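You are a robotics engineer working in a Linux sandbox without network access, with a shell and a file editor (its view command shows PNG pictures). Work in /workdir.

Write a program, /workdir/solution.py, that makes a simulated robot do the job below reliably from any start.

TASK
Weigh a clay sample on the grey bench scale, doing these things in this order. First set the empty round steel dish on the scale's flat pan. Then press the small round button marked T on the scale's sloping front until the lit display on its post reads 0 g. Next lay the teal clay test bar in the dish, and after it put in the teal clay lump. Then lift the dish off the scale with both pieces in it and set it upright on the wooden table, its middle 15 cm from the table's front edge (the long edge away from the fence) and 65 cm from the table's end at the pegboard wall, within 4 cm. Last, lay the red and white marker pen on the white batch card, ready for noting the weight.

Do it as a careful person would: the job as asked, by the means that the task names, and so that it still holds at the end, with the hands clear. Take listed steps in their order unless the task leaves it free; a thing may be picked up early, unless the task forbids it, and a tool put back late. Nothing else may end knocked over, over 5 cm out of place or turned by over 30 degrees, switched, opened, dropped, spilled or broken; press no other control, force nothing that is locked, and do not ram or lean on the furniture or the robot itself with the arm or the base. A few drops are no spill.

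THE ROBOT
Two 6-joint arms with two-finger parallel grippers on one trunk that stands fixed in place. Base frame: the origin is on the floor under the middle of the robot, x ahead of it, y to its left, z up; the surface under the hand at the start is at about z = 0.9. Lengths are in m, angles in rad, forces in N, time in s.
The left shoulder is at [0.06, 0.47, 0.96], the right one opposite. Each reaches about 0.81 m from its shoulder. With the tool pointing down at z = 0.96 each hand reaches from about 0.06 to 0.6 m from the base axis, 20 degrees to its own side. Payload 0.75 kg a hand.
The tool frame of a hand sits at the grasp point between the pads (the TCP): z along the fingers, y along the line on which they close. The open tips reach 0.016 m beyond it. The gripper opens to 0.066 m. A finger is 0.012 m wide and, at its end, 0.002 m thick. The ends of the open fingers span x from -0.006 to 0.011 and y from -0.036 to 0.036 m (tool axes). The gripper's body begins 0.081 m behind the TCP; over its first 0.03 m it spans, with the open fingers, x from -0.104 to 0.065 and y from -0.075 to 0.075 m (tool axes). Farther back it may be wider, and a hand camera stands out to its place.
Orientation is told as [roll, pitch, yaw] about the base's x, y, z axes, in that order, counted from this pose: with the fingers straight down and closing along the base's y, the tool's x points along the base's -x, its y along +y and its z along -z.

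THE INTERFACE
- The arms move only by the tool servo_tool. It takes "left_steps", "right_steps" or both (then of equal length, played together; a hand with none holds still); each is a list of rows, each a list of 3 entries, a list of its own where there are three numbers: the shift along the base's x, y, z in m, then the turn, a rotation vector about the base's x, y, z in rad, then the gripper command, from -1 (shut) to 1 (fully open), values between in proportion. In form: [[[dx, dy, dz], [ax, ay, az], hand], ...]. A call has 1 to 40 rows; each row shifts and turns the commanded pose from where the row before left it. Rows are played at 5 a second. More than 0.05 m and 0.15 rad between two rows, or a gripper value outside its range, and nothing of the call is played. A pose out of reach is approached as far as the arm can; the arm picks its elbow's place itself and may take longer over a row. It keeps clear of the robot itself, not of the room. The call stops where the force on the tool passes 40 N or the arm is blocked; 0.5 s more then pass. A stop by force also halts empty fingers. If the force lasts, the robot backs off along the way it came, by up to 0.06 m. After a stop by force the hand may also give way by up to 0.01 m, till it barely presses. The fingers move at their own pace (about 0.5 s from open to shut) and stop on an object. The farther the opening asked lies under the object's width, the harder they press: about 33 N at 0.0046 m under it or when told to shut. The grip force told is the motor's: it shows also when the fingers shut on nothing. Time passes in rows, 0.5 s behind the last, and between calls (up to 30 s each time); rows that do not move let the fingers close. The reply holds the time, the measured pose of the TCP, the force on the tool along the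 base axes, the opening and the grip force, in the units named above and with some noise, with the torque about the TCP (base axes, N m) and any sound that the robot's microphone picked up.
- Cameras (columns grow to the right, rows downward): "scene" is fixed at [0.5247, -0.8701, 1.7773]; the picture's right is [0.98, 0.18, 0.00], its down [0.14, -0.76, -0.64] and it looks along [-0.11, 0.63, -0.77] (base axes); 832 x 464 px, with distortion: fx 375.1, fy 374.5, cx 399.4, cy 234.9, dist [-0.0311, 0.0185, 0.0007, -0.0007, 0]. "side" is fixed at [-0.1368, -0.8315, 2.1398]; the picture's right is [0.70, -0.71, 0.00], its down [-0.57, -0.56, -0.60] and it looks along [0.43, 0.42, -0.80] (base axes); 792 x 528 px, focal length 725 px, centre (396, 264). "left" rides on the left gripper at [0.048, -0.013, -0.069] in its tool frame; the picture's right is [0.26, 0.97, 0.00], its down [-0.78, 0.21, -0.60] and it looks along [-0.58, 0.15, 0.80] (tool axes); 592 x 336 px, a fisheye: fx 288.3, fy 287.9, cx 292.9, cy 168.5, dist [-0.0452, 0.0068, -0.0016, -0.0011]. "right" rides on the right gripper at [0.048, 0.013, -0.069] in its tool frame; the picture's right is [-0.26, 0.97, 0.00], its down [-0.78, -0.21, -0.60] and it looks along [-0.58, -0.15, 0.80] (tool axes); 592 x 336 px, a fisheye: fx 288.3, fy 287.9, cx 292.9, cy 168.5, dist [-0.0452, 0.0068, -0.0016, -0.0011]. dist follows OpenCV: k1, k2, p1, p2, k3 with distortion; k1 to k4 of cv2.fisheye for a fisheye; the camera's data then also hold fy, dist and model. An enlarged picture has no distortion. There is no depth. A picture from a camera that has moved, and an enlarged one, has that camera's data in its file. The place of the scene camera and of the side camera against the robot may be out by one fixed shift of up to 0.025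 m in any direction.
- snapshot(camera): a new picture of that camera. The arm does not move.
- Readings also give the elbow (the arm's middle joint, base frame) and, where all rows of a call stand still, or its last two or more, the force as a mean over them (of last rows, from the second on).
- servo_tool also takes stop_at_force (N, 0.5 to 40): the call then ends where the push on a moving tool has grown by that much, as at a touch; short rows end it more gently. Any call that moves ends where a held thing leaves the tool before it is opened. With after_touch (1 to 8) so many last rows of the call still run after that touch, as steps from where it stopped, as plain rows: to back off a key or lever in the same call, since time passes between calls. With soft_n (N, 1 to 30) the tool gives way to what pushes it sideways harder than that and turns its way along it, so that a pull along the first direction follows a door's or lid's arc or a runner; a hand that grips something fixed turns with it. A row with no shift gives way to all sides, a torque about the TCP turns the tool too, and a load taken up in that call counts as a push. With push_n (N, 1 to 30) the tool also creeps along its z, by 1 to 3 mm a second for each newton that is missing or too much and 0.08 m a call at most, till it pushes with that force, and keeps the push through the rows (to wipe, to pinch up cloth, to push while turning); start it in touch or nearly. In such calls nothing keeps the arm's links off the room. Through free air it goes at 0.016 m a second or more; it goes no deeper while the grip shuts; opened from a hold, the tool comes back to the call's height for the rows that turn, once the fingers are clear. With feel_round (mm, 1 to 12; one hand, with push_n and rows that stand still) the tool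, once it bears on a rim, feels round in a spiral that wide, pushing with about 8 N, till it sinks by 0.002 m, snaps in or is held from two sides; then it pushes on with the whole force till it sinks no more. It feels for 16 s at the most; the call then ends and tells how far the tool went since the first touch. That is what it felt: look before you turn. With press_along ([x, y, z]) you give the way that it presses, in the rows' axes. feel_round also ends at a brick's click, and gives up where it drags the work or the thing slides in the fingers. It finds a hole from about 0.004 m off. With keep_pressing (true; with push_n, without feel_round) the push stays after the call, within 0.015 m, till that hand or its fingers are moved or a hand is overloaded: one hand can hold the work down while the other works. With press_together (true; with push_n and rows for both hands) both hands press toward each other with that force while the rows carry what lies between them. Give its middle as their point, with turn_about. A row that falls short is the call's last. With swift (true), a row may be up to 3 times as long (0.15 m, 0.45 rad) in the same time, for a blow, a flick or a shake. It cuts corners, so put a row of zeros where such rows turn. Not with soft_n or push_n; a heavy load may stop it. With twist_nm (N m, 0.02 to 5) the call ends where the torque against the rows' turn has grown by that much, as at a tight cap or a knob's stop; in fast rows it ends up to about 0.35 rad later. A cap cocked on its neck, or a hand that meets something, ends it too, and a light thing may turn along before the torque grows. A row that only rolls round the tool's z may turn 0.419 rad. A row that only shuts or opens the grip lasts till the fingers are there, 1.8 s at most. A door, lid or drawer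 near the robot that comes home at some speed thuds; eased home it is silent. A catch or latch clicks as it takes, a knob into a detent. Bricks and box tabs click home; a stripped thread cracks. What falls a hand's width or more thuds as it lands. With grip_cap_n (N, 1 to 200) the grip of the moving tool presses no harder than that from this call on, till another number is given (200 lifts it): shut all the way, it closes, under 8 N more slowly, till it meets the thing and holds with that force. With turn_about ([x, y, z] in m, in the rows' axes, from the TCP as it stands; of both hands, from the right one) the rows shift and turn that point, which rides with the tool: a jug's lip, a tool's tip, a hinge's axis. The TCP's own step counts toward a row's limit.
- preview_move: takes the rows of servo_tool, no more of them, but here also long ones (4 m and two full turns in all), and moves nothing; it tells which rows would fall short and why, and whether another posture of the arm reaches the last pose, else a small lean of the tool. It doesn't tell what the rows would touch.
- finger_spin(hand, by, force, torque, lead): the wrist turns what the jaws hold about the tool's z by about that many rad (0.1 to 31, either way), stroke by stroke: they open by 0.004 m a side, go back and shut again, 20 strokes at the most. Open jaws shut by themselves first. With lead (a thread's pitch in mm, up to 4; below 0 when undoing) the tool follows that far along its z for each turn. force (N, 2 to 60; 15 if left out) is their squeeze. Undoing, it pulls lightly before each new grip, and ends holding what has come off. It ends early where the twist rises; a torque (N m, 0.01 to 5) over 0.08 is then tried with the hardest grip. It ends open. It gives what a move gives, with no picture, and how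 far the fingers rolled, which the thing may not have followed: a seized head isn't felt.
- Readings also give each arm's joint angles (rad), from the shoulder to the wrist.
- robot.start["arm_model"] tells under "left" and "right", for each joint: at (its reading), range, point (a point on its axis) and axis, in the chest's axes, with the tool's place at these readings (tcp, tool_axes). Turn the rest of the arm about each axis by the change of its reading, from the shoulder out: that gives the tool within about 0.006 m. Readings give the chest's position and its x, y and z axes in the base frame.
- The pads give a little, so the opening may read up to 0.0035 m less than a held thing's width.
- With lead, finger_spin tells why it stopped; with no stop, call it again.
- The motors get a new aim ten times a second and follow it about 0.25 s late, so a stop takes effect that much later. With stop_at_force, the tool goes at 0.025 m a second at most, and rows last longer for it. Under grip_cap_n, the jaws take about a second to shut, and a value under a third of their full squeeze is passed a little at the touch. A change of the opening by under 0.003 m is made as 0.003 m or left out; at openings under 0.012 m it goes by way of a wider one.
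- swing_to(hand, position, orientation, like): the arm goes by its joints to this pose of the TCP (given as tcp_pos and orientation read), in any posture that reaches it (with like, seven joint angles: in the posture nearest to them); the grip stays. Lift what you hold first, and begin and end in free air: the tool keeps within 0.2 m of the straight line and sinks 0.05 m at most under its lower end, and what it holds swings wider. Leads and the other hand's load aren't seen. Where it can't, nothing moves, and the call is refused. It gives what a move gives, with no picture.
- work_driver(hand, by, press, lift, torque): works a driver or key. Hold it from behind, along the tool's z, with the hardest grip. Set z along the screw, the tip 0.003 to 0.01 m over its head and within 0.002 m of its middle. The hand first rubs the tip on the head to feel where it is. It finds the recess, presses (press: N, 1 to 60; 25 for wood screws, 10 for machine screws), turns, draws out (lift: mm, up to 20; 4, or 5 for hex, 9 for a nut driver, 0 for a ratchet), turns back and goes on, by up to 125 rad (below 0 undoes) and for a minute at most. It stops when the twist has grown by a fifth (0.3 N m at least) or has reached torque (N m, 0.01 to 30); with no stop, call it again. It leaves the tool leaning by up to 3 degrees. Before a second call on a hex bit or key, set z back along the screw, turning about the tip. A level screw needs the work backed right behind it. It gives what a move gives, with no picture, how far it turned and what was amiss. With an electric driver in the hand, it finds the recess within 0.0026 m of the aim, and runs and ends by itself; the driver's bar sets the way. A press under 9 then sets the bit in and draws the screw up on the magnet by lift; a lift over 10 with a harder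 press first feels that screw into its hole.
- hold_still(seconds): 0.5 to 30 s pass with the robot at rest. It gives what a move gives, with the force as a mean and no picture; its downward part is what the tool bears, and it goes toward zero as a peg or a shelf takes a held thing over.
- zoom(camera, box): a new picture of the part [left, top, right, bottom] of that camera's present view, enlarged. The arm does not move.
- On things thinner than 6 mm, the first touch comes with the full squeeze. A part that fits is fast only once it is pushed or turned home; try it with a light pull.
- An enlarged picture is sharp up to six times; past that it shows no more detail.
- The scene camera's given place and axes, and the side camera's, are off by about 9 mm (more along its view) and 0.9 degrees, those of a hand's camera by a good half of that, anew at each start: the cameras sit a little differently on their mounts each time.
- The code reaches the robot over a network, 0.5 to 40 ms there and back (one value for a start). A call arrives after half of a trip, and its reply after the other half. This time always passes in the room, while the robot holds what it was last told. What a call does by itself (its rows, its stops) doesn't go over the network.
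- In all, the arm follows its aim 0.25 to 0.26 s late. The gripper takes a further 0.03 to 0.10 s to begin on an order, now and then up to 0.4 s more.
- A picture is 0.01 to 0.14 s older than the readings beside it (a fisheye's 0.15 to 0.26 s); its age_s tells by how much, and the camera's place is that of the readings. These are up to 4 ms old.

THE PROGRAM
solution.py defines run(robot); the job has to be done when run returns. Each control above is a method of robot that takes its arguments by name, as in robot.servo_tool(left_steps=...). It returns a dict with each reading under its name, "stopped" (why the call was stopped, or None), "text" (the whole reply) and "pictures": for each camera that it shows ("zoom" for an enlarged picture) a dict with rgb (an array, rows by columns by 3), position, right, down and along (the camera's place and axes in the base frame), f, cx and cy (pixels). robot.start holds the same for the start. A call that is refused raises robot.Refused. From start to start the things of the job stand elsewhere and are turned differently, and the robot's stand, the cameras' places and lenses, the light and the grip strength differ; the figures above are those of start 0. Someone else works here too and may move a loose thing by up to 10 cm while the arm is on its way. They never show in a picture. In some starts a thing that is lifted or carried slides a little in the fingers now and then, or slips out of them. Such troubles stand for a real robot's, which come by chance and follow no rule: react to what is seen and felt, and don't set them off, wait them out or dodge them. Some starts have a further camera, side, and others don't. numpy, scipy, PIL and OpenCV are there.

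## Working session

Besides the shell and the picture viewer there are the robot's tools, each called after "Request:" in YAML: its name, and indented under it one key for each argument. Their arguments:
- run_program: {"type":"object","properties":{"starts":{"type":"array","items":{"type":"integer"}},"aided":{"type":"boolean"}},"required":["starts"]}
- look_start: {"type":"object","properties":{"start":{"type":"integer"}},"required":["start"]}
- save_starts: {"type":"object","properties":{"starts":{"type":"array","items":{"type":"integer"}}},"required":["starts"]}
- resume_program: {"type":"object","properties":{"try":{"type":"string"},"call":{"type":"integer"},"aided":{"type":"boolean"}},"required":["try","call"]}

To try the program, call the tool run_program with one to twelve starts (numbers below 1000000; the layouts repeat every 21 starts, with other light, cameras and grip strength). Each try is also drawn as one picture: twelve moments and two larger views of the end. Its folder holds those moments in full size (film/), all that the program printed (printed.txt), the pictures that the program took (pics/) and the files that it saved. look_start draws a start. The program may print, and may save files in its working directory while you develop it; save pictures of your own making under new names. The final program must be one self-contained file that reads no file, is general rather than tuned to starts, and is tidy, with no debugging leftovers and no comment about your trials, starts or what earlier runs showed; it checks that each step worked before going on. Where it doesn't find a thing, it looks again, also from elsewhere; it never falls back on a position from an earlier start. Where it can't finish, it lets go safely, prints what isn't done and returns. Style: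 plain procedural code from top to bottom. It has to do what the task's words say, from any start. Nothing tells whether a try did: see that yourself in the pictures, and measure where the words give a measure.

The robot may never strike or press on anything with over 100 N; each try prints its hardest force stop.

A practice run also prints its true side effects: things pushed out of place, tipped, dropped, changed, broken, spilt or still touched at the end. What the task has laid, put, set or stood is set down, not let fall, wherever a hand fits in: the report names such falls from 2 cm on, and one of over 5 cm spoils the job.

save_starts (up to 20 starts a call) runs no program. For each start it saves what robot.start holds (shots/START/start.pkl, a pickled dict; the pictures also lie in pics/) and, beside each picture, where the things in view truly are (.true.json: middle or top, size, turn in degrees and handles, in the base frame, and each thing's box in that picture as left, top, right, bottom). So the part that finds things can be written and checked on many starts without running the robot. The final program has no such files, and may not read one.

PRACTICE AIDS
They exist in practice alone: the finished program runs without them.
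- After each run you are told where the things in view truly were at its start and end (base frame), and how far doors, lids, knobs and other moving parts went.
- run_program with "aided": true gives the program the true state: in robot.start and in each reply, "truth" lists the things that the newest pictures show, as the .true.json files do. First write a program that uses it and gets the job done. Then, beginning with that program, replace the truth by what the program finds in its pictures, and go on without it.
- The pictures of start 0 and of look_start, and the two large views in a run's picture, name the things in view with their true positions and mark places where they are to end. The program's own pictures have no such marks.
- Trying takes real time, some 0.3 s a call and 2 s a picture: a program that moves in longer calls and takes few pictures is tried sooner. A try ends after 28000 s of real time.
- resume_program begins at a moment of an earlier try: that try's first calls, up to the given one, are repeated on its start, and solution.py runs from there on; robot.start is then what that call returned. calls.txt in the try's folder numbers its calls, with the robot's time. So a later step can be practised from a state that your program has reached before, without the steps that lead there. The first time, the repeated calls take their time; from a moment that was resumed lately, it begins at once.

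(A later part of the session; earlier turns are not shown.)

```bash
cd /workdir/dev; cat parts/22_edges.py parts/25_scale.py parts/30_cal.py
```

```text
def edge_field(picture, blur):
    """The edges of a picture as vectors of at most unit length, at twice their normal's angle."""
    key = ("edges", blur)
    if key not in picture["cache"]:
        level = cv2.GaussianBlur(np.log(picture["rgb"].astype(np.float32) + 20), (0, 0), 0.9)
        gy, gx = np.gradient(level, axis=(0, 1))
        field = np.dstack([(gx * gx - gy * gy).mean(-1), (2 * gx * gy).mean(-1)])
        field /= np.linalg.norm(field, axis=-1, keepdims=True) + 0.03 ** 2
        picture["cache"][key] = cv2.GaussianBlur(field, (0, 0), blur)
    return picture["cache"][key]


def edge_fit(picture, points, tangents, blur):
    """How well each point of an outline lies on an edge that runs its way (-1 to 1)."""
    pixels = project(picture, points)
    dx, dy = np.moveaxis(unit(project(picture, points + 1e-3 * tangents) - pixels), -1, 0)
    field = sample(edge_field(picture, blur), pixels)
    return field[..., 0] * (dy * dy - dx * dx) - field[..., 1] * 2 * dx * dy


def outline(lines, spacing):
    """Evenly spaced points and their tangents along polylines."""
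    points, tangents = [], []
    for line in lines:
        for a, b in zip(np.array(line[:-1], float), np.array(line[1:], float)):
            count = max(int(np.linalg.norm(b - a) / spacing), 2)
            points += list(a + (np.arange(count)[:, None] + 0.5) / count * (b - a))
            tangents += [unit(b - a)] * count
    return np.array(points), np.array(tangents)


def rectangle(x0, x1, y0, y1, z):
    return [(x0, y0, z), (x1, y0, z), (x1, y1, z), (x0, y1, z), (x0, y0, z)]


def box_lines(low, high):
    bottom, top = [rectangle(low[0], high[0], low[1], high[1], z) for z in (low[2], high[2])]
    return [bottom, top] + list(zip(bottom[:4], top[:4]))


def posed(poses, points):
    """Points of a thing's own frame for many poses (x, y, z, yaw) of that thing."""
    return poses[..., None, :3] + points @ np.swapaxes(about(2, poses[..., 3]), -1, -2)


def pose_grid(*ranges):
    return np.stack(np.meshgrid(*ranges, indexing="ij"), -1).reshape(-1, len(ranges))


def best_near(score, pose, steps, rounds):
    """Climbs to the best score of many poses at once, on ever finer grids round a pose."""
    for _ in range(rounds):
        poses = pose + pose_grid(*[np.arange(-2, 3) * step if step else [0.0] for step in steps])
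        scores = score(poses)
        pose, steps = poses[scores.argmax()], np.array(steps) * 0.6
    return pose, scores.max()


def to_scale(scale, points):
    return (points - [scale[0], scale[1], TABLE_Z]) @ about(2, scale[2])


def from_scale(scale, points):
    return np.asarray(points) @ about(2, scale[2]).T + [scale[0], scale[1], TABLE_Z]


def hidden_by_scale(eye, points, scale, margin):
    """Which points the scale, grown by a margin, hides from the eye."""
    eye = to_scale(scale, eye).astype(np.float32)
    inverse = 1 / (to_scale(scale, points).astype(np.float32) - eye + np.float32(1e-9))
    hidden = np.zeros(points.shape[:-1], bool)
    for low, high in SCALE_BOXES:
        enter, leave = np.float32(0), np.float32(1)
        for k in range(3):
            a, b = [inverse[..., k] * np.float32(side - eye[k]) for side in (low[k] - margin, high[k] + margin)]
            enter, leave = np.maximum(enter, np.minimum(a, b)), np.minimum(leave, np.maximum(a, b))
        hidden |= enter < leave
    return hidden



def scale_outline(eye):
    """The scale's edges, in its own frame, that can be seen from an eye in that frame."""
    lines = [rectangle(-0.114, 0.114, -0.159, 0.159, 0.101), rectangle(-0.2, 0.13, -0.151, 0.151, 0.012),
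             [(-0.2, -0.151, 0.035), (-0.2, 0.151, 0.035)]]
    lines += [[(-0.2, y, 0.035), (-0.122, y, 0.08)] for y in (-0.151, 0.151)]
    lines += box_lines((0.126, -0.088, 0.324), (0.159, 0.088, 0.415))
    aside = 0.013 * np.cross(UP, unit((eye - [0.143, 0, 0]) * [1, 1, 0]))
    lines += [[np.array([0.143, 0, z]) + side * aside for z in (0.11, 0.3)] for side in (-1, 1)]
    points, tangents = outline(lines, 0.02)
    origin = (0, 0, 0)
    seen = ~hidden_by_scale(from_scale(origin, eye), from_scale(origin, points), origin, -0.012)
    return points[seen], tangents[seen]


def scale_score(pictures, scale, blur):
    """A function that scores poses of the scale near a given one."""
    outlines = [scale_outline(to_scale(scale, p["position"])) for p in pictures]

    def score(poses):
        return np.mean([edge_fit(p, posed(poses, points), posed(poses * [0, 0, 0, 1], tangents), blur).mean(-1)
                        for p, (points, tangents) in zip(pictures, outlines)], 0)
    return score


def refine_scale(pictures, scale, step):
    """The pose (x, y, yaw) of the scale near a guess, and how well it fits."""
    pose = np.array([scale[0], scale[1], TABLE_Z, scale[2]])
    for blur, size in ((3.0, step), (1.2, step / 3)):
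        pose, fit = best_near(scale_score(pictures, scale, blur), pose, [size, size, 0, 3 * size], 3)
    return pose[[0, 1, 3]], fit


def search_scale(picture):
    """The best pose of the scale anywhere on the table in one picture, and how well it fits."""
    blur = max(0.006 * picture["f"] / np.linalg.norm(picture["position"] - [0.55, 0, 1.0]), 1.5)
    found = []
    for y in np.arange(-0.6, 0.6, 0.2):
        score = scale_score([picture], (0.6, y + 0.1, 0), blur)
        poses = pose_grid(np.arange(0.33, 0.85, 0.0125), np.arange(y, y + 0.2, 0.0125), [TABLE_Z],
                          np.radians(np.arange(-24, 25, 8)))
        scores = score(poses)
        found += [(scores[k], poses[k, [0, 1, 3]]) for k in np.argsort(-scores)[:3]]
    found.sort(key=lambda f: -f[0])
    return max((refine_scale([picture], scale, 0.008) for _, scale in found[:5]), key=lambda f: f[1])


# ---------------------------------------------------------------- calibration on the wood's grain
# Each hand picture is matched to the grain that the fixed cameras see. One fit then gives the
# true places of the fixed cameras, the zero offsets of the joints and the hand cameras' mounts.

MAP_LOW, MAP_STEP = np.array([0.1, -1.1]), 0.002
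TABLE_MAP = plane_grid(MAP_LOW, (1.1, 1.1), MAP_STEP, TABLE_Z)
GRAIN_BANDS = [(2.0, 10.0), (0.9, 5.0)]
CALIBRATION = {"scene": slice(0, 6), "side": slice(6, 12), "left": slice(12, 24), "right": slice(24, 36)}
FIXED_SPREAD = [0.015] * 3 + [0.012] * 3
ARM_SPREAD = [0.012] * 3 + [0.035] * 3 + [0.0007] * 3 + [0.006] * 3
FINGER_TIP = np.array([0.003, 0.0, 0.016])
CALIBRATION_SPREAD = np.array(FIXED_SPREAD * 2 + ARM_SPREAD * 2)


def corrected(picture, calibration):
    """The picture with its camera where the calibration says that it truly was."""
    name, (position, axes) = picture["camera"], picture["told"]
    c = calibration[CALIBRATION[name]]
    if name in SHOULDER:
        tcp, tool, _ = arm_pose(name, np.stack([picture["joints"], picture["joints"] + c[:6]]))
        from_tip = tool[0].T @ (position - tcp[0]) + c[6:9] - FINGER_TIP
        position = tcp[1] + tool[1] @ (FINGER_TIP + turn(c[9:]) @ from_tip)
        return placed(picture, position, tool[1] @ turn(c[9:]) @ tool[0].T @ axes)
    return placed(picture, position + c[:3], turn(c[3:]) @ axes)


def mount_shift(pictures):
    """How far a hand camera sits from its told place, by the outline of the open fingers in its pictures."""
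    tcp, tool, _ = arm_pose(pictures[0]["camera"], pictures[0]["joints"])
    position, axes = pictures[0]["told"]
    camera = placed(pictures[0], tool.T @ (position - tcp), tool.T @ axes)
    level = np.log(np.percentile([p["rgb"].mean(-1) for p in pictures], 70, 0) + 20).astype(np.float32)
    near = np.sign(camera["position"][1]) * OPEN / 2
    points, tangents = outline([[(back, y, -0.02), (-0.0011, y, 0.016), (0.0085, y, 0.016), (front, y, -0.02)]
                                for y, back, front in ((near, -0.0051, 0.0227), (-near, -0.0089, 0.0205))], 0.002)
    outward = np.cross(tangents, [0, 1, 0])

    def contrast(shifts, gap):
        outside, inside = [sample(level, project(camera, points + side * gap * outward - shifts[:, None]))
                           for side in (1, -1)]
        return np.tanh(outside - inside).mean(-1)

    shifts = pose_grid(*[np.arange(-0.016, 0.0161, 0.002)] * 3)
    shift = shifts[contrast(shifts, 0.003).argmax()]
    for gap in (0.002, 0.0012, 0.0006):
        shift, _ = best_near(lambda s: contrast(s, gap), shift, [gap] * 3, 4)
    return shift


def wood_colour(view, region):
    """Chroma and brightness of the wood: the commonest warm colour in a region of a top view."""
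    colour, level = chroma(view[region]), view[region].mean(-1)
    warm = (level > 60) & (colour[:, 0] > 0.15)
    if warm.sum() < 500:
        return None
    warm &= colour[:, 0] > np.percentile(colour[warm, 0], 75) - 0.12
    return np.median(colour[warm], 0), np.median(level[warm])


def wood_mask(view, wood):
    """Bare table in a top view, knots and cracks included."""
    off = np.abs(chroma(cv2.GaussianBlur(view, (0, 0), 1.0)) - wood[0])
    mask = (off[..., 0] < 0.14) & (off[..., 1] < 0.09) & (view.mean(-1) > 0.45 * wood[1])
    return shrunk(grown(shrunk(mask, 3), 17), 21)


def grain(view, mask, band):
    """Band-passed brightness of even contrast, zero outside the mask."""
    weight = mask.astype(np.float32)

    def smooth(values, sigma):
        return cv2.GaussianBlur(values * weight, (0, 0), sigma) / (cv2.GaussianBlur(weight, (0, 0), sigma) + 1e-4)

    level = np.log(view.mean(-1) + 6)
    detail = smooth(level, band[0]) - smooth(level, band[1])
    return detail / np.sqrt(smooth(detail * detail, 12) + 1e-4) * weight


def table_wood(picture, scale, reach):
    """Top view of the table from a picture, and its mask of bare wood within reach of the camera."""
    view = top_view(picture, TABLE_MAP)
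    near = np.linalg.norm(TABLE_MAP[..., :2] - picture["position"][:2], axis=-1) < reach
    near &= (view.max(-1) > 0) & ~hidden_by_scale(picture["position"], TABLE_MAP, scale, 0.02)
    wood = wood_colour(view, near & (np.abs(TABLE_MAP[..., 0] - 0.6) < 0.3) & (np.abs(TABLE_MAP[..., 1]) < 0.7))
    picture["cache"]["wood"] = wood
    return view, near & (wood_mask(view, wood) if wood else False)


def grain_map(picture, scale):
    """Per band: grain, its slopes along x and y, and where it is valid."""
    view, mask = table_wood(picture, scale, 3.0)
    layers = [grain(view, mask, band) for band in GRAIN_BANDS]
    return [np.dstack([g, *np.gradient(g, MAP_STEP), shrunk(mask, 3)]).astype(np.float32) for g in layers]


def grain_rays(picture, scale):
    """Rays from a hand camera to bare wood, and the grain (per band) that each one sees."""
    view, mask = table_wood(picture, scale, min(0.5, 3 * (picture["position"][2] - TABLE_Z)))
    if mask.sum() < 3000:
        return None
    cells = tuple(np.random.default_rng(0).permutation(np.argwhere(mask))[:9000].T)
    return TABLE_MAP[cells] - picture["position"], [grain(view, mask, band)[cells] for band in GRAIN_BANDS]


def on_map(layer, points):
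    return sample(layer, ((points[..., :2] - MAP_LOW) / MAP_STEP)[..., ::-1])


def slide_onto_grain(origin, rays, seen, layer, change, rounds):
    """Improves a camera's shift and turn so that its grain fits the map; gives the correlation too."""
    prior = np.array([0.025] * 3 + [0.06] * 3) ** -2.0
    for _ in range(rounds):
        points = hit_plane(origin + change[:3], rays @ turn(change[3:]).T, TABLE_Z)
        arms = points - origin - change[:3]
        mapped = on_map(layer, points)
        valid = mapped[:, 3] > 0.99
        if valid.mean() < 0.25:
            return change, 0.0, valid
        error = seen - mapped[:, 0]
        slope = np.c_[mapped[:, 1:3], -(mapped[:, 1:3] * arms[:, :2]).sum(1) / arms[:, 2]]
        jacobian = np.c_[slope, np.cross(arms, slope)]
        weighted = jacobian.T * (valid * 300 / len(rays) / (1 + (error / 0.7) ** 2))
        change = change + np.linalg.solve(weighted @ jacobian + np.diag(prior), 1.5 * weighted @ error - prior * change)
    a, b = seen[valid], mapped[valid, 0]
    return change, a @ b / np.sqrt((a @ a) * (b @ b) + 1e-9), valid


def match_grain(picture, rays, seen, fixed, layers, wide):
    """Pairs of rays, from a hand picture and a fixed one, that meet on the table; or None."""
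    origin = picture["position"]
    guesses = [np.zeros(6)]
    if wide:
        angles = np.radians(np.arange(-7.5, 7.6, 1.25))
        turns = np.stack(np.meshgrid(angles, angles, angles), -1).reshape(-1, 3)
        points = hit_plane(origin, np.swapaxes(turn(turns) @ rays[:900].T, 1, 2), TABLE_Z)
        coarse = layers[0][..., 0].copy()
        for shift in [(dx, dy, 0) for dx in (-0.02, 0, 0.02) for dy in (-0.02, 0.02)]:
            score = on_map(coarse, points + shift) @ seen[0][:900]
            guesses += [np.r_[shift, turns[k]] for k in np.argsort(-score)[:3]]
    tried = []
    for change in guesses:
        for band in (0, 1):
            change, fit, _ = slide_onto_grain(origin, rays[:2500], seen[band][:2500], layers[band], change, 8)
        tried.append((fit, change))
    change = max(tried, key=lambda t: t[0])[1]
    change, fit, valid = slide_onto_grain(origin, rays, seen[1], layers[1], change, 20)
    if fit < 0.55:
        return None
    rays = rays[valid][:40]
    points = hit_plane(origin + change[:3], rays @ turn(change[3:]).T, TABLE_Z)
    return {"pictures": (picture, fixed), "fit": fit,
            "rays": (rays @ camera_axes(picture), (points - fixed["position"]) @ camera_axes(fixed))}


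def match_misses(matches, calibration):
    """How far apart (x, y) the paired rays of each match land on the table."""
    cameras = {id(p): p for match in matches for p in match["pictures"]}
    cameras = {key: corrected(p, calibration) for key, p in cameras.items()}
    misses = []
    for match in matches:
        a, b = [hit_plane(cameras[id(p)]["position"], rays @ camera_axes(cameras[id(p)]).T, TABLE_Z)
                for p, rays in zip(match["pictures"], match["rays"])]
        misses.append((a - b)[:, :2])
    return np.array(misses)


def fit_calibration(matches, calibration, expected):
    """Robust fit of all calibration figures; also gives each match's remaining miss."""
    spread = np.array([0.003, 0.008])
    for tolerance in (0.03, 0.015, 0.008, 0.005, 0.004, 0.004):
        misses = match_misses(matches, calibration)
        size = np.sqrt(((misses * [1, 0.5]) ** 2).sum(-1).mean(-1))
        weight = (1 / (1 + (size / tolerance) ** 2))[:, None, None] / spread
        jacobian = np.stack([((match_misses(matches, calibration + step) - misses) * weight).ravel() / 1e-5
                             for step in 1e-5 * np.eye(len(calibration))], 1)
        prior = CALIBRATION_SPREAD ** -2.0
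        slope = jacobian.T @ (misses * weight).ravel() + prior * (calibration - expected)
        calibration = calibration - np.linalg.solve(jacobian.T @ jacobian + np.diag(prior), slope)
    return calibration, size


def calibrate(fixed_pictures, hand_pictures, scale):
    """The calibration, and how many pictures agree with it for each camera."""
    expected = np.zeros(len(CALIBRATION_SPREAD))
    for hand in {p["camera"] for p in hand_pictures}:
        expected[CALIBRATION[hand]][6:9] = mount_shift([p for p in hand_pictures if p["camera"] == hand])
    calibration = expected
    agreeing = {name: 0 for name in CALIBRATION}
    for wide in (True, False):
        fixed = [corrected(p, calibration) for p in fixed_pictures]
        maps = [grain_map(p, scale) for p in fixed]
        matches = []
        for picture in [corrected(p, calibration) for p in hand_pictures]:
            seen = grain_rays(picture, scale)
            if seen:
                matches += [match_grain(picture, *seen, p, layers, wide) for p, layers in zip(fixed, maps)]
        matches = [m for m in matches if m]
        if not matches:
            return calibration, agreeing
        calibration, size = fit_calibration(matches, calibration, expected)
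    for name in agreeing:
        agreeing[name] = len({id(m["pictures"][0]) for m, miss in zip(matches, size)
                              if miss < 0.006 and name in [p["camera"] for p in m["pictures"]]})
    return calibration, agreeing
```

```bash
cd /workdir/dev; cat parts/50_clear.py parts/55_find.py
```

```text
# ---------------------------------------------------------------- keeping clear

def hand_balls(opening):
    """Balls (x, y, z, radius) in the tool's frame that cover the fingers, the gripper and the wrist."""
    balls = []
    for side in (-1, 1):
        for z, back, front, radius in [(0.0135, -0.002, 0.008, 0.0025), (0.005, -0.002, 0.009, 0.0035),
                                       (-0.007, -0.004, 0.012, 0.0055), (-0.02, -0.006, 0.015, 0.008),
                                       (-0.035, -0.008, 0.017, 0.0115), (-0.052, -0.011, 0.017, 0.015),
                                       (-0.07, -0.012, 0.012, 0.015)]:
            balls += [(x, side * (opening / 2 + radius), z, radius) for x in (back, (back + front) / 2, front)]
    balls += [(x, y, -0.09, 0.012) for x in (-0.02, 0.02) for y in (-0.065, -0.04, 0.04, 0.065)]
    balls += [(0.052, y, -0.076, 0.015) for y in (-0.013, 0.013)]
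    balls += [(x, y, z, 0.016) for x, z in ((-0.097, -0.107), (-0.074, -0.116)) for y in (-0.011, 0.011)]
    balls += [(0, 0, -0.115, 0.04), (0, 0, -0.16, 0.035), (0, 0, -0.2, 0.04)]
    return np.array(balls)


def box_distance(points, low, high):
    x, y, z = [np.abs(points[..., k] - (low[k] + high[k]) / 2) - (high[k] - low[k]) / 2 for k in range(3)]
    outside = np.sqrt(np.maximum(x, 0) ** 2 + np.maximum(y, 0) ** 2 + np.maximum(z, 0) ** 2)
    return outside + np.minimum(np.maximum(np.maximum(x, y), z), 0)


def scale_distance(scale, points, sunk=0.0):
    """Distance to the scale, with its body counted lower by so much."""
    local = to_scale(scale, points)
    post, display = [box_distance(local, *box) for box in SCALE_BOXES[1:]]
    local = local + sunk * UP
    slope = np.minimum((BUTTON - local) @ BUTTON_AXIS - 0.002, box_distance(local, (-0.12, -0.2, 0), (0.2, 0.2, 0.2)))
    return np.minimum(np.maximum(box_distance(local, *SCALE_BOXES[0]), slope), np.minimum(post, display))


def thing_distance(name, pose, points):
    local = (points - pose[:3]) @ about(2, pose[3])
    rounding = 0.012 if name == "lump" else 0.0
    return box_distance(local, rounding - HALF_SIZE[name], HALF_SIZE[name] - rounding) - rounding


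def dish_distance(base, points):
    radius = np.hypot(points[..., 0] - base[0], points[..., 1] - base[1])
    height = points[..., 2] - base[2]
    level = np.clip(height, 0, DISH_HEIGHT)
    wall = DISH_FLOOR + 0.001 + (DISH_RIM - DISH_FLOOR - 0.002) * level / DISH_HEIGHT
    return np.hypot(radius - wall, height - level) - 0.0015


def room_distance(world, points, ignore=()):
    """Distance from points to the nearest thing that is known to be there."""
    frame = np.maximum(points[..., 1] - (world["end"] - TABLE_LENGTH - FRAME_GAP), points[..., 2] - FRAME_TOP)
    nearest = np.minimum(world["end"] - points[..., 1], frame)
    if "table" not in ignore:
        nearest = np.minimum(nearest, points[..., 2] - TABLE_Z)
    nearest = np.minimum(nearest, scale_distance(world["scale"], points, 0.015 * ("pan" in ignore)))
    if "dish" not in ignore and world["dish"] is not None:
        nearest = np.minimum(nearest, dish_distance(world["dish"], points))
    for name in ("bar", "lump", "pen"):
        if name not in ignore and world[name] is not None:
            nearest = np.minimum(nearest, thing_distance(name, world[name], points))
    for x, y, radius, height in world["clutter"]:
        aside = np.hypot(points[..., 0] - x, points[..., 1] - y) - radius
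        nearest = np.minimum(nearest, np.maximum(aside, points[..., 2] - TABLE_Z - height))
    return nearest


def ball_clearance(world, tcp, axes, balls, ignore=()):
    points = tcp[..., None, :] + balls[..., :3] @ np.swapaxes(axes, -1, -2)
    return (room_distance(world, points.reshape(-1, 3), ignore).reshape(points.shape[:-1]) - balls[..., 3]).min(-1)


def arm_clearance(world, hand, q, balls, ignore=()):
    """Least gap between the room and the hand's balls or the forearm."""
    tcp, axes, elbow = arm_pose(hand, q)
    wrist = tcp - TOOL_LENGTH * axes[..., 2]
    forearm = elbow[..., None, :] + np.linspace(0.2, 0.85, 4)[:, None] * (wrist - elbow)[..., None, :]
    return np.minimum(ball_clearance(world, tcp, axes, balls, ignore), room_distance(world, forearm).min(-1) - 0.04)


def joint_offsets(world, hand):
    return world["calibration"][CALIBRATION[hand]][:6]


def within_limits(world, hand, q):
    motors = q - joint_offsets(world, hand)
    return ((motors > JOINT_LOW) & (motors < JOINT_HIGH)).all(-1)


def reach(world, hand, tcp, axes):
    """True joint angles for true tool poses, whether the arm can take them, and its stretch."""
    q, stretch = arm_joints(hand, tcp, axes)
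    return q, (stretch < WRIST_REACH) & (stretch > 0.2) & within_limits(world, hand, q), stretch


def beyond(value, start, scale):
    return (np.maximum(value - start, 0) / scale) ** 2


def posture_cost(world, hand, tcp, axes):
    """Joint angles, and a cost that grows towards the arm's limits and is infinite past them."""
    q, possible, stretch = reach(world, hand, tcp, axes)
    cost = beyond(stretch, 0.54, 0.05) + beyond(-stretch, -0.32, 0.08) + beyond(-q[..., 4], -0.75, 0.35)
    cost += beyond(q[..., 4], 1.9, 0.2) + beyond(np.abs(q[..., 3]), 1.0, 0.8) + beyond(np.abs(q[..., 5]), 1.8, 0.9)
    return q, np.where(possible & (stretch < WRIST_REACH - 0.004), cost, np.inf)


def raised(hand, tcp, axes, rise, inward=0.0):
    """The TCP higher up, and drawn in towards the shoulder by at least what the arm's length demands."""
    wrist = tcp + rise * UP - TOOL_LENGTH * axes[..., 2] - SHOULDER[hand]
    allowed = np.sqrt(np.maximum((WRIST_REACH - 0.001) ** 2 - wrist[..., 2:] ** 2, 0.01))
    outward = wrist * [1, 1, 0]
    return tcp + rise * UP - unit(outward) * np.maximum(np.linalg.norm(outward, axis=-1, keepdims=True) - allowed, inward)


def leg(hand, start, end, level):
    """A straight path in the joints; if level, changed so that the tool turns about the vertical only."""
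    path = np.linspace(start, end, 17)
    if level:
        tcp, axes, _ = arm_pose(hand, path[1:])
        m = axes @ axes[-1].T
        upright = about(2, np.arctan2(m[:, 1, 0] - m[:, 0, 1], m[:, 0, 0] + m[:, 1, 1])) @ axes[-1]
        path[1:] = arm_joints(hand, tcp + TOOL_LENGTH * (upright - axes)[..., 2], upright)[0]
    return path


def keeps_clear(gaps, wanted):
    """Whether a path keeps the wanted gap, leaving out the way off its start and on to its end."""
    part = np.linspace(0, 1, len(gaps))
    needed = np.minimum(min(gaps[0], wanted) + 0.1 * part, min(gaps[-1], wanted) + 0.1 * (1 - part))
    return (gaps >= np.minimum(needed, wanted) - 0.002).all()


def free_path(world, hand, start, end, balls, level):
    """The corners of a clear joint path, by way of raised and drawn-in poses if need be; or None."""
    def eased(q, rise, inward):
        tcp, axes, _ = arm_pose(hand, q)
        q, possible, _ = reach(world, hand, raised(hand, tcp, axes, rise, inward), axes)
        return [q] if possible else []

    routes = [[start, end]]
    for rise, inward in [(0.04, 0), (0.08, 0.02), (0.12, 0.02), (0.12, 0.07), (0.06, 0.1), (0.17, 0.1), (0.12, 0.18), (0.2, 0.2)]:
        first, last = eased(start, rise, inward), eased(end, rise, inward)
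        routes += [[start] + via + [end] for via in (first, last, first + last)]
    if not level:
        home = reach(world, hand, *park_pose(hand))[0]
        routes += [route[:2] + [home] + route[2:] for route in routes if len(route) == 4] + [[start, home, end]]
    paths = [np.concatenate([leg(hand, a, b, level) for a, b in zip(route, route[1:])]) for route in routes]
    gaps = [arm_clearance(world, hand, path, balls) for path in paths]
    for wanted in (0.04, 0.025, 0.012):
        for route, path, gap in zip(routes, paths, gaps):
            smooth = np.abs(np.diff(path, axis=0)).max() < 0.6 and within_limits(world, hand, path[3:]).all()
            if keeps_clear(gap, wanted) and (smooth or not level):
                return route
    return None


def park_pose(hand):
    return SHOULDER[hand] + [0.19, 0.0, 0.18], DOWN


# ---------------------------------------------------------------- finding things in pictures

COLOURS = ("teal", "red", "white", "wood", "foreign")


def rod(x0, x1, radius):
    angles = np.linspace(0, 2 * np.pi, 12, endpoint=False)
    return np.array([(x, radius * np.cos(a), radius * np.sin(a)) for x in (x0, x1) for a in angles])


def corners(half):
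    return np.array(list(itertools.product((-1, 1), repeat=3))) * half


# Each thing as convex parts of one colour, in its own frame.
SHAPES = {"bar": [("teal", corners(HALF_SIZE["bar"]))],
          "lump": [("teal", unit(pose_grid(*[[-1, -0.35, 0.35, 1]] * 3)) * HALF_SIZE["lump"])],
          "pen": [("red", rod(0.019, 0.0675, 0.009)), ("white", rod(-0.057, 0.018, 0.008)),
                  ("red", rod(-0.0675, -0.058, 0.008))],
          "card": [("white", corners(HALF_SIZE["card"]))]}


def clear_of_robot(world, picture):
    """The pixels of a picture that the arms do not cover."""
    if "clear" not in picture["cache"]:
        covered = np.zeros(picture["rgb"].shape[:2], np.uint8)
        for hand, motors in picture["arms"].items():
            tcp, axes, elbow = arm_pose(hand, motors + joint_offsets(world, hand))
            balls = hand_balls(picture["widths"][hand])
            centres, radii = tcp + balls[:, :3] @ axes.T, balls[:, 3] + 0.001
            if hand != picture["camera"]:
                links = outline([[SHOULDER[hand], elbow, tcp - TOOL_LENGTH * axes[:, 2]]], 0.03)[0]
                centres, radii = np.r_[centres, links], np.r_[radii + 0.012, np.full(len(links), 0.06)]
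            distances = np.linalg.norm(centres - picture["position"], axis=1)
            for pixel, radius, distance in zip(project(picture, centres), radii, distances):
                if pixel[0] > -999 and distance > radius + 0.014:
                    cv2.circle(covered, (int(pixel[0]), int(pixel[1])), int(picture["f"] * radius / distance), 1, -1)
        picture["cache"]["clear"] = (~shrunk(grown(covered, 9), 7)).astype(np.float32)
    return picture["cache"]["clear"]


def colour_masks(world, picture):
    """One layer for each of COLOURS, judged against the wood as that camera sees it."""
    if "colours" not in picture["cache"]:
        image = cv2.GaussianBlur(picture["rgb"].astype(np.float32), (0, 0), 0.8)
        wood = world["wood"][picture["camera"]]
        warm, purple = np.moveaxis(chroma(image) - wood[:2], -1, 0)
        level = image.mean(-1) / wood[2]
        teal = (warm < -0.2) & (warm > -0.7) & (purple < -0.27 - warm) & (purple < 0.09) & (level > 0.22) & (level < 0.85)
        red = (purple > 0.35) & (warm > 0.1)
        white = (warm < -0.15) & (purple > 0.04) & (level > 0.85)
        bare = (np.abs(warm) < 0.12) & (np.abs(purple) < 0.08) & (level > 0.4)
        foreign = ((warm < -0.18) & (level < 0.85)) | (level < 0.2) | (np.abs(purple) > 0.25)
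        picture["cache"]["colours"] = np.dstack([teal, red, white, bare, foreign]).astype(np.uint8) * 255
    return picture["cache"]["colours"]


def in_sight(world, picture, points):
    """Which points a picture shows well, with nothing known in front of them."""
    eye = picture["position"]
    seen = sample(clear_of_robot(world, picture), project(picture, points)) > 0.5
    if picture["camera"] in SHOULDER:
        seen &= np.linalg.norm(points[..., :2] - eye[:2], axis=-1) < 2.5 * (eye[2] - points[..., 2])
    seen[seen] = ~hidden_by_scale(eye, points[seen], world["scale"], 0.0)
    return seen


def plane_colours(world, picture, grid):
    """The colours that a picture shows on a plane grid, and where it shows the plane at all."""
    seen = in_sight(world, picture, grid)
    if world["dish"] is not None:
        dish = world["dish"]
        at_rim = hit_plane(picture["position"], grid - picture["position"], dish[2] + DISH_HEIGHT)
        through, inside = [np.linalg.norm(p[..., :2] - dish[:2], axis=-1) for p in (at_rim, grid)]
        seen &= (through < DISH_RIM) == (inside < DISH_FLOOR)
    masks, pixels = colour_masks(world, picture), project(picture, grid)
    return {name: sample(masks[..., k].copy(), pixels) / np.float32(255) * seen for k, name in enumerate(COLOURS)}, seen


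def fused_colours(world, pictures, grid):
    """The share of the pictures that show each colour on a plane grid, and how many see each cell."""
    total, count = {name: 0 for name in COLOURS}, 0
    for picture in pictures:
        colours, seen = plane_colours(world, picture, grid)
        total, count = {name: total[name] + colours[name] for name in COLOURS}, count + seen.astype(np.float32)
    return {name: total[name] / np.maximum(count, 1) for name in COLOURS}, count


def silhouette(points, eye, grid):
    """The cells of a plane grid that a convex body covers as seen from an eye."""
    cells = (hit_plane(eye, points - eye, grid[0, 0, 2]) - grid[0, 0])[:, 1::-1] / (grid[1, 0, 0] - grid[0, 0, 0])
    mask = np.zeros(grid.shape[:2], np.uint8)
    cv2.fillConvexPoly(mask, cv2.convexHull(np.round(cells * 16).astype(np.int32)), 1, shift=4)
    return mask


def fit_shape(world, pictures, name, pose):
    """Fits a thing's silhouettes near a guess. Gives its pose, their overlap and the share seen of it."""
    size = HALF_SIZE[name][0] + 0.05
    grid = plane_grid(pose[:2] - size, pose[:2] + size, 0.001, pose[2])
    views = []
    for picture in pictures:
        colours, seen = plane_colours(world, picture, grid)
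        eye = picture["position"]
        if name == "lump" and world["bar"] is not None:
            seen &= ~grown(silhouette(posed(world["bar"], SHAPES["bar"][0][1]), eye, grid), 7)
        if seen.mean() > 0.2:
            views.append((eye, seen, [(colours[colour] * seen, part) for colour, part in SHAPES[name]]))
    gains = [(eye, (2 * hits - seen).astype(np.float32), part) for eye, seen, parts in views for hits, part in parts]

    def score(poses):
        return np.array([sum(cv2.sumElems(gain * silhouette(posed(p, part), eye, grid))[0] for eye, gain, part in gains)
                         for p in poses])

    if not views:
        return pose, 0.0, 0.0
    pose, _ = best_near(score, pose, [0.004, 0.004, 0, 0.4 if name == "lump" else 0.12], 5)
    common, either, share = 0, 1, 0
    for eye, seen, parts in views:
        masks = [silhouette(posed(pose, part), eye, grid) > 0 for _, part in parts]
        whole = np.any(masks, 0)
        around = grown(whole, 21) & ~grown(whole, 5)
        share = max(share, seen[whole].mean())
        common += np.array([hits[mask].sum() for (hits, _), mask in zip(parts, masks)])
        either += np.array([seen[mask].sum() for mask in masks]) + parts[0][0][around].sum()
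    return pose, (common / either)[:2].min(), share


def shape_guesses(world, pictures, name, low, high, floor):
    """The likeliest poses of a thing that lies at a height within a rectangle, by its footprint."""
    step = 0.003
    grid = plane_grid(np.array(low) - 0.06, np.array(high) + 0.06, step, floor + HALF_SIZE[name][2])
    colours, count = fused_colours(world, pictures, grid)
    known = np.minimum(count, 1)
    patch, above = plane_grid((-0.09, -0.09), (0.091, 0.091), step, 0.0), 1e3 * UP
    yaws = np.radians([0] if name == "lump" else np.arange(0, 360 if name == "pen" else 180, 12))
    scores = []
    for yaw in yaws:
        masks = [silhouette(part @ about(2, yaw).T, above, patch).astype(np.float32) for _, part in SHAPES[name]]
        whole = np.any(masks, 0)
        ring = (grown(whole, 11) & ~grown(whole, 5)).astype(np.float32)
        score = sum(cv2.filter2D(2 * colours[colour] - known, -1, mask) for (colour, _), mask in zip(SHAPES[name], masks))
        scores.append((score - 0.5 * cv2.filter2D(colours[SHAPES[name][0][0]], -1, ring)) / whole.sum())
    score = np.where(((grid[..., :2] >= low) & (grid[..., :2] <= high)).all(-1), np.max(scores, 0), -1)
    if name == "lump" and world["bar"] is not None:
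        score[thing_distance("bar", world["bar"], grid) < 0.008] = -1
    guesses = []
    while score.max() > -0.1 and score.max() != 0 and len(guesses) < 3:
        cell = np.unravel_index(score.argmax(), score.shape)
        guesses.append(np.r_[grid[cell], yaws[np.argmax([s[cell] for s in scores])]])
        score[np.linalg.norm(grid - grid[cell], axis=-1) < 0.05] = -1
    return guesses


def search_areas(world, near, radius):
    """Rectangles, with their heights, of the table, the pan and the dish in which to look."""
    pan = from_scale(world["scale"], [0, 0, PAN_TOP])
    areas = [(np.array([world["front"], world["end"] - TABLE_LENGTH]) + 0.01,
              np.array([world["front"] + TABLE_DEPTH - 0.03, world["end"] - 0.07]), TABLE_Z),
             (pan[:2] - [0.11, 0.15], pan[:2] + [0.11, 0.15], pan[2])]
    if near is not None:
        areas = [(np.maximum(low, near[:2] - radius), np.minimum(high, near[:2] + radius), z) for low, high, z in areas]
    return [(low, high, z) for low, high, z in areas if (low < high).all()]


def in_dish(world, name):
    return (world["dish"] is not None and world[name] is not None and abs(world[name][2] - world["dish"][2]) < 0.05
            and np.linalg.norm(world[name][:2] - world["dish"][:2]) < DISH_FLOOR - 0.01)


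def find_shape(world, pictures, name, near=None, radius=0.14):
    """The pose (x, y, z, yaw) of the bar, lump, pen or card, or None."""
    found = []
    for low, high, floor in search_areas(world, near, radius)[:1 if name == "card" else 2]:
        for guess in shape_guesses(world, pictures, name, low, high, floor):
            if scale_distance(world["scale"], guess[:3]) > 0:
                sharp = sorted(pictures, key=lambda p: np.linalg.norm(p["position"] - guess[:3]) / p["f"])
                sharp = [p for p in sharp if in_sight(world, p, posed(guess, corners(HALF_SIZE[name]) / 2)).mean() > 0.4]
                found.append(fit_shape(world, sharp[:3], name, guess))
    found = [(overlap, pose) for pose, overlap, share in found if overlap > 0.55 and share > 0.55]
    return max(found, key=lambda f: f[0])[1] if found else None


def dish_score(world, pictures, bases, width):
    """How well the circles of the rim and the floor lie on edges, for many places of the dish."""
    angles = np.linspace(0, 2 * np.pi, 32 if len(bases) > 500 else 90, endpoint=False)
    outward = np.stack([np.cos(angles), np.sin(angles), 0 * angles], 1)
    circles = np.r_[DISH_RIM * outward + DISH_HEIGHT * UP, (DISH_FLOOR - 0.001) * outward[::2] + 0.001 * UP]
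    tangents = np.cross(UP, np.r_[outward, outward[::2]])
    total, count = np.zeros(len(bases)), np.zeros(len(bases))
    for picture in pictures:
        shown = np.flatnonzero(in_picture(picture, project(picture, bases), -0.3 * picture["f"]))
        if picture["camera"] in SHOULDER:
            shown = shown[np.linalg.norm(bases[shown] - picture["position"], axis=1) < 0.5]
        if len(shown):
            points = bases[shown, None] + circles
            distance = np.median(np.linalg.norm(bases[shown] - picture["position"], axis=1))
            blur = np.clip(np.round(width * picture["f"] / distance), 1, 5)
            seen = in_sight(world, picture, points)
            total[shown] += (edge_fit(picture, points, tangents, blur) * seen).mean(-1)
            count[shown] += seen.mean(-1)
    return total / (np.maximum(count, 0.6) + 1e-9)


def find_dish(world, pictures, near=None, radius=0.14):
    """The middle of the upright dish's base, or None."""
    found = []
    for low, high, floor in search_areas(world, near, radius):
        bases = plane_grid(low, high, 0.007, floor).reshape(-1, 3)
        bases = bases[scale_distance(world["scale"], bases + 0.06 * UP) > 0.05]
        scores = dish_score(world, pictures, bases, 0.004) if len(bases) else []
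        for _ in range(4 if len(bases) else 0):
            base = bases[scores.argmax()]
            scores[np.linalg.norm(bases - base, axis=1) < 0.02] = -1
            for width in (0.002, 0.0008):
                base, fit = best_near(lambda b: dish_score(world, pictures, b, width), base, [width, width, 0], 2)
            found.append((fit, base))
    fit, base = max(found, key=lambda f: f[0], default=(0, None))
    return base if fit > 0.27 else None


def table_edges(world, pictures):
    """The x of the table's front edge and the y of its end at the wall; None where not seen."""
    grid = plane_grid((0.08, -0.6), (0.85, 1.25), 0.003, TABLE_Z)
    edges = []
    for axis, inward, span in ((0, 1, (0.1, 0.45)), (1, -1, (0.5, 1.2))):
        places = grid[:, 0, 0] if axis == 0 else grid[0, :, 1]
        step, count = np.zeros(len(places)), np.zeros(len(places))
        for picture in pictures:
            colours, seen = plane_colours(world, picture, grid)
            wood, seen = np.moveaxis(colours["wood"], axis, 0), np.moveaxis(seen, axis, 0)
            over_table = (inward * (picture["position"][axis] - places) > 0)[:, None]
            for gap in (1, 2, 4, 8):
                both = np.roll(seen, gap, 0) & np.roll(seen, -gap, 0)
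                weight = both * np.where(over_table, 1.0, 0.2)
                step += (inward * (np.roll(wood, -gap, 0) - np.roll(wood, gap, 0)) * weight).sum(1)
                count += weight.sum(1)
        score = np.where((places > span[0]) & (places < span[1]), step / (count + 200), 0)
        edges.append(places[score.argmax()] if score.max() > 0.2 else None)
    return edges


def find_clutter(world, pictures):
    """Circles and heights (x, y, radius, height) round whatever else stands on the table."""
    low, high, _ = search_areas(world, None, 0)[0]
    grid = plane_grid(low + 0.02, high, 0.004, TABLE_Z + 0.025)
    colours, count = fused_colours(world, pictures, grid)
    other = shrunk(grown(colours["foreign"] > 0.6, 5), 5) & (room_distance(dict(world, clutter=[]), grid, ["table"]) > 0.035)
    if world["dish"] is not None:
        other &= np.linalg.norm(grid - world["dish"], axis=-1) > DISH_RIM
    contours, _ = cv2.findContours(shrunk(other, 4).astype(np.uint8), cv2.RETR_EXTERNAL, cv2.CHAIN_APPROX_NONE)
    circles = [cv2.minEnclosingCircle(contour) for contour in contours if cv2.contourArea(contour) > 12]
    return [(*grid[int(row), int(column), :2], min(0.004 * radius + 0.012, 0.08), 0.085) for (column, row), radius in circles]
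```

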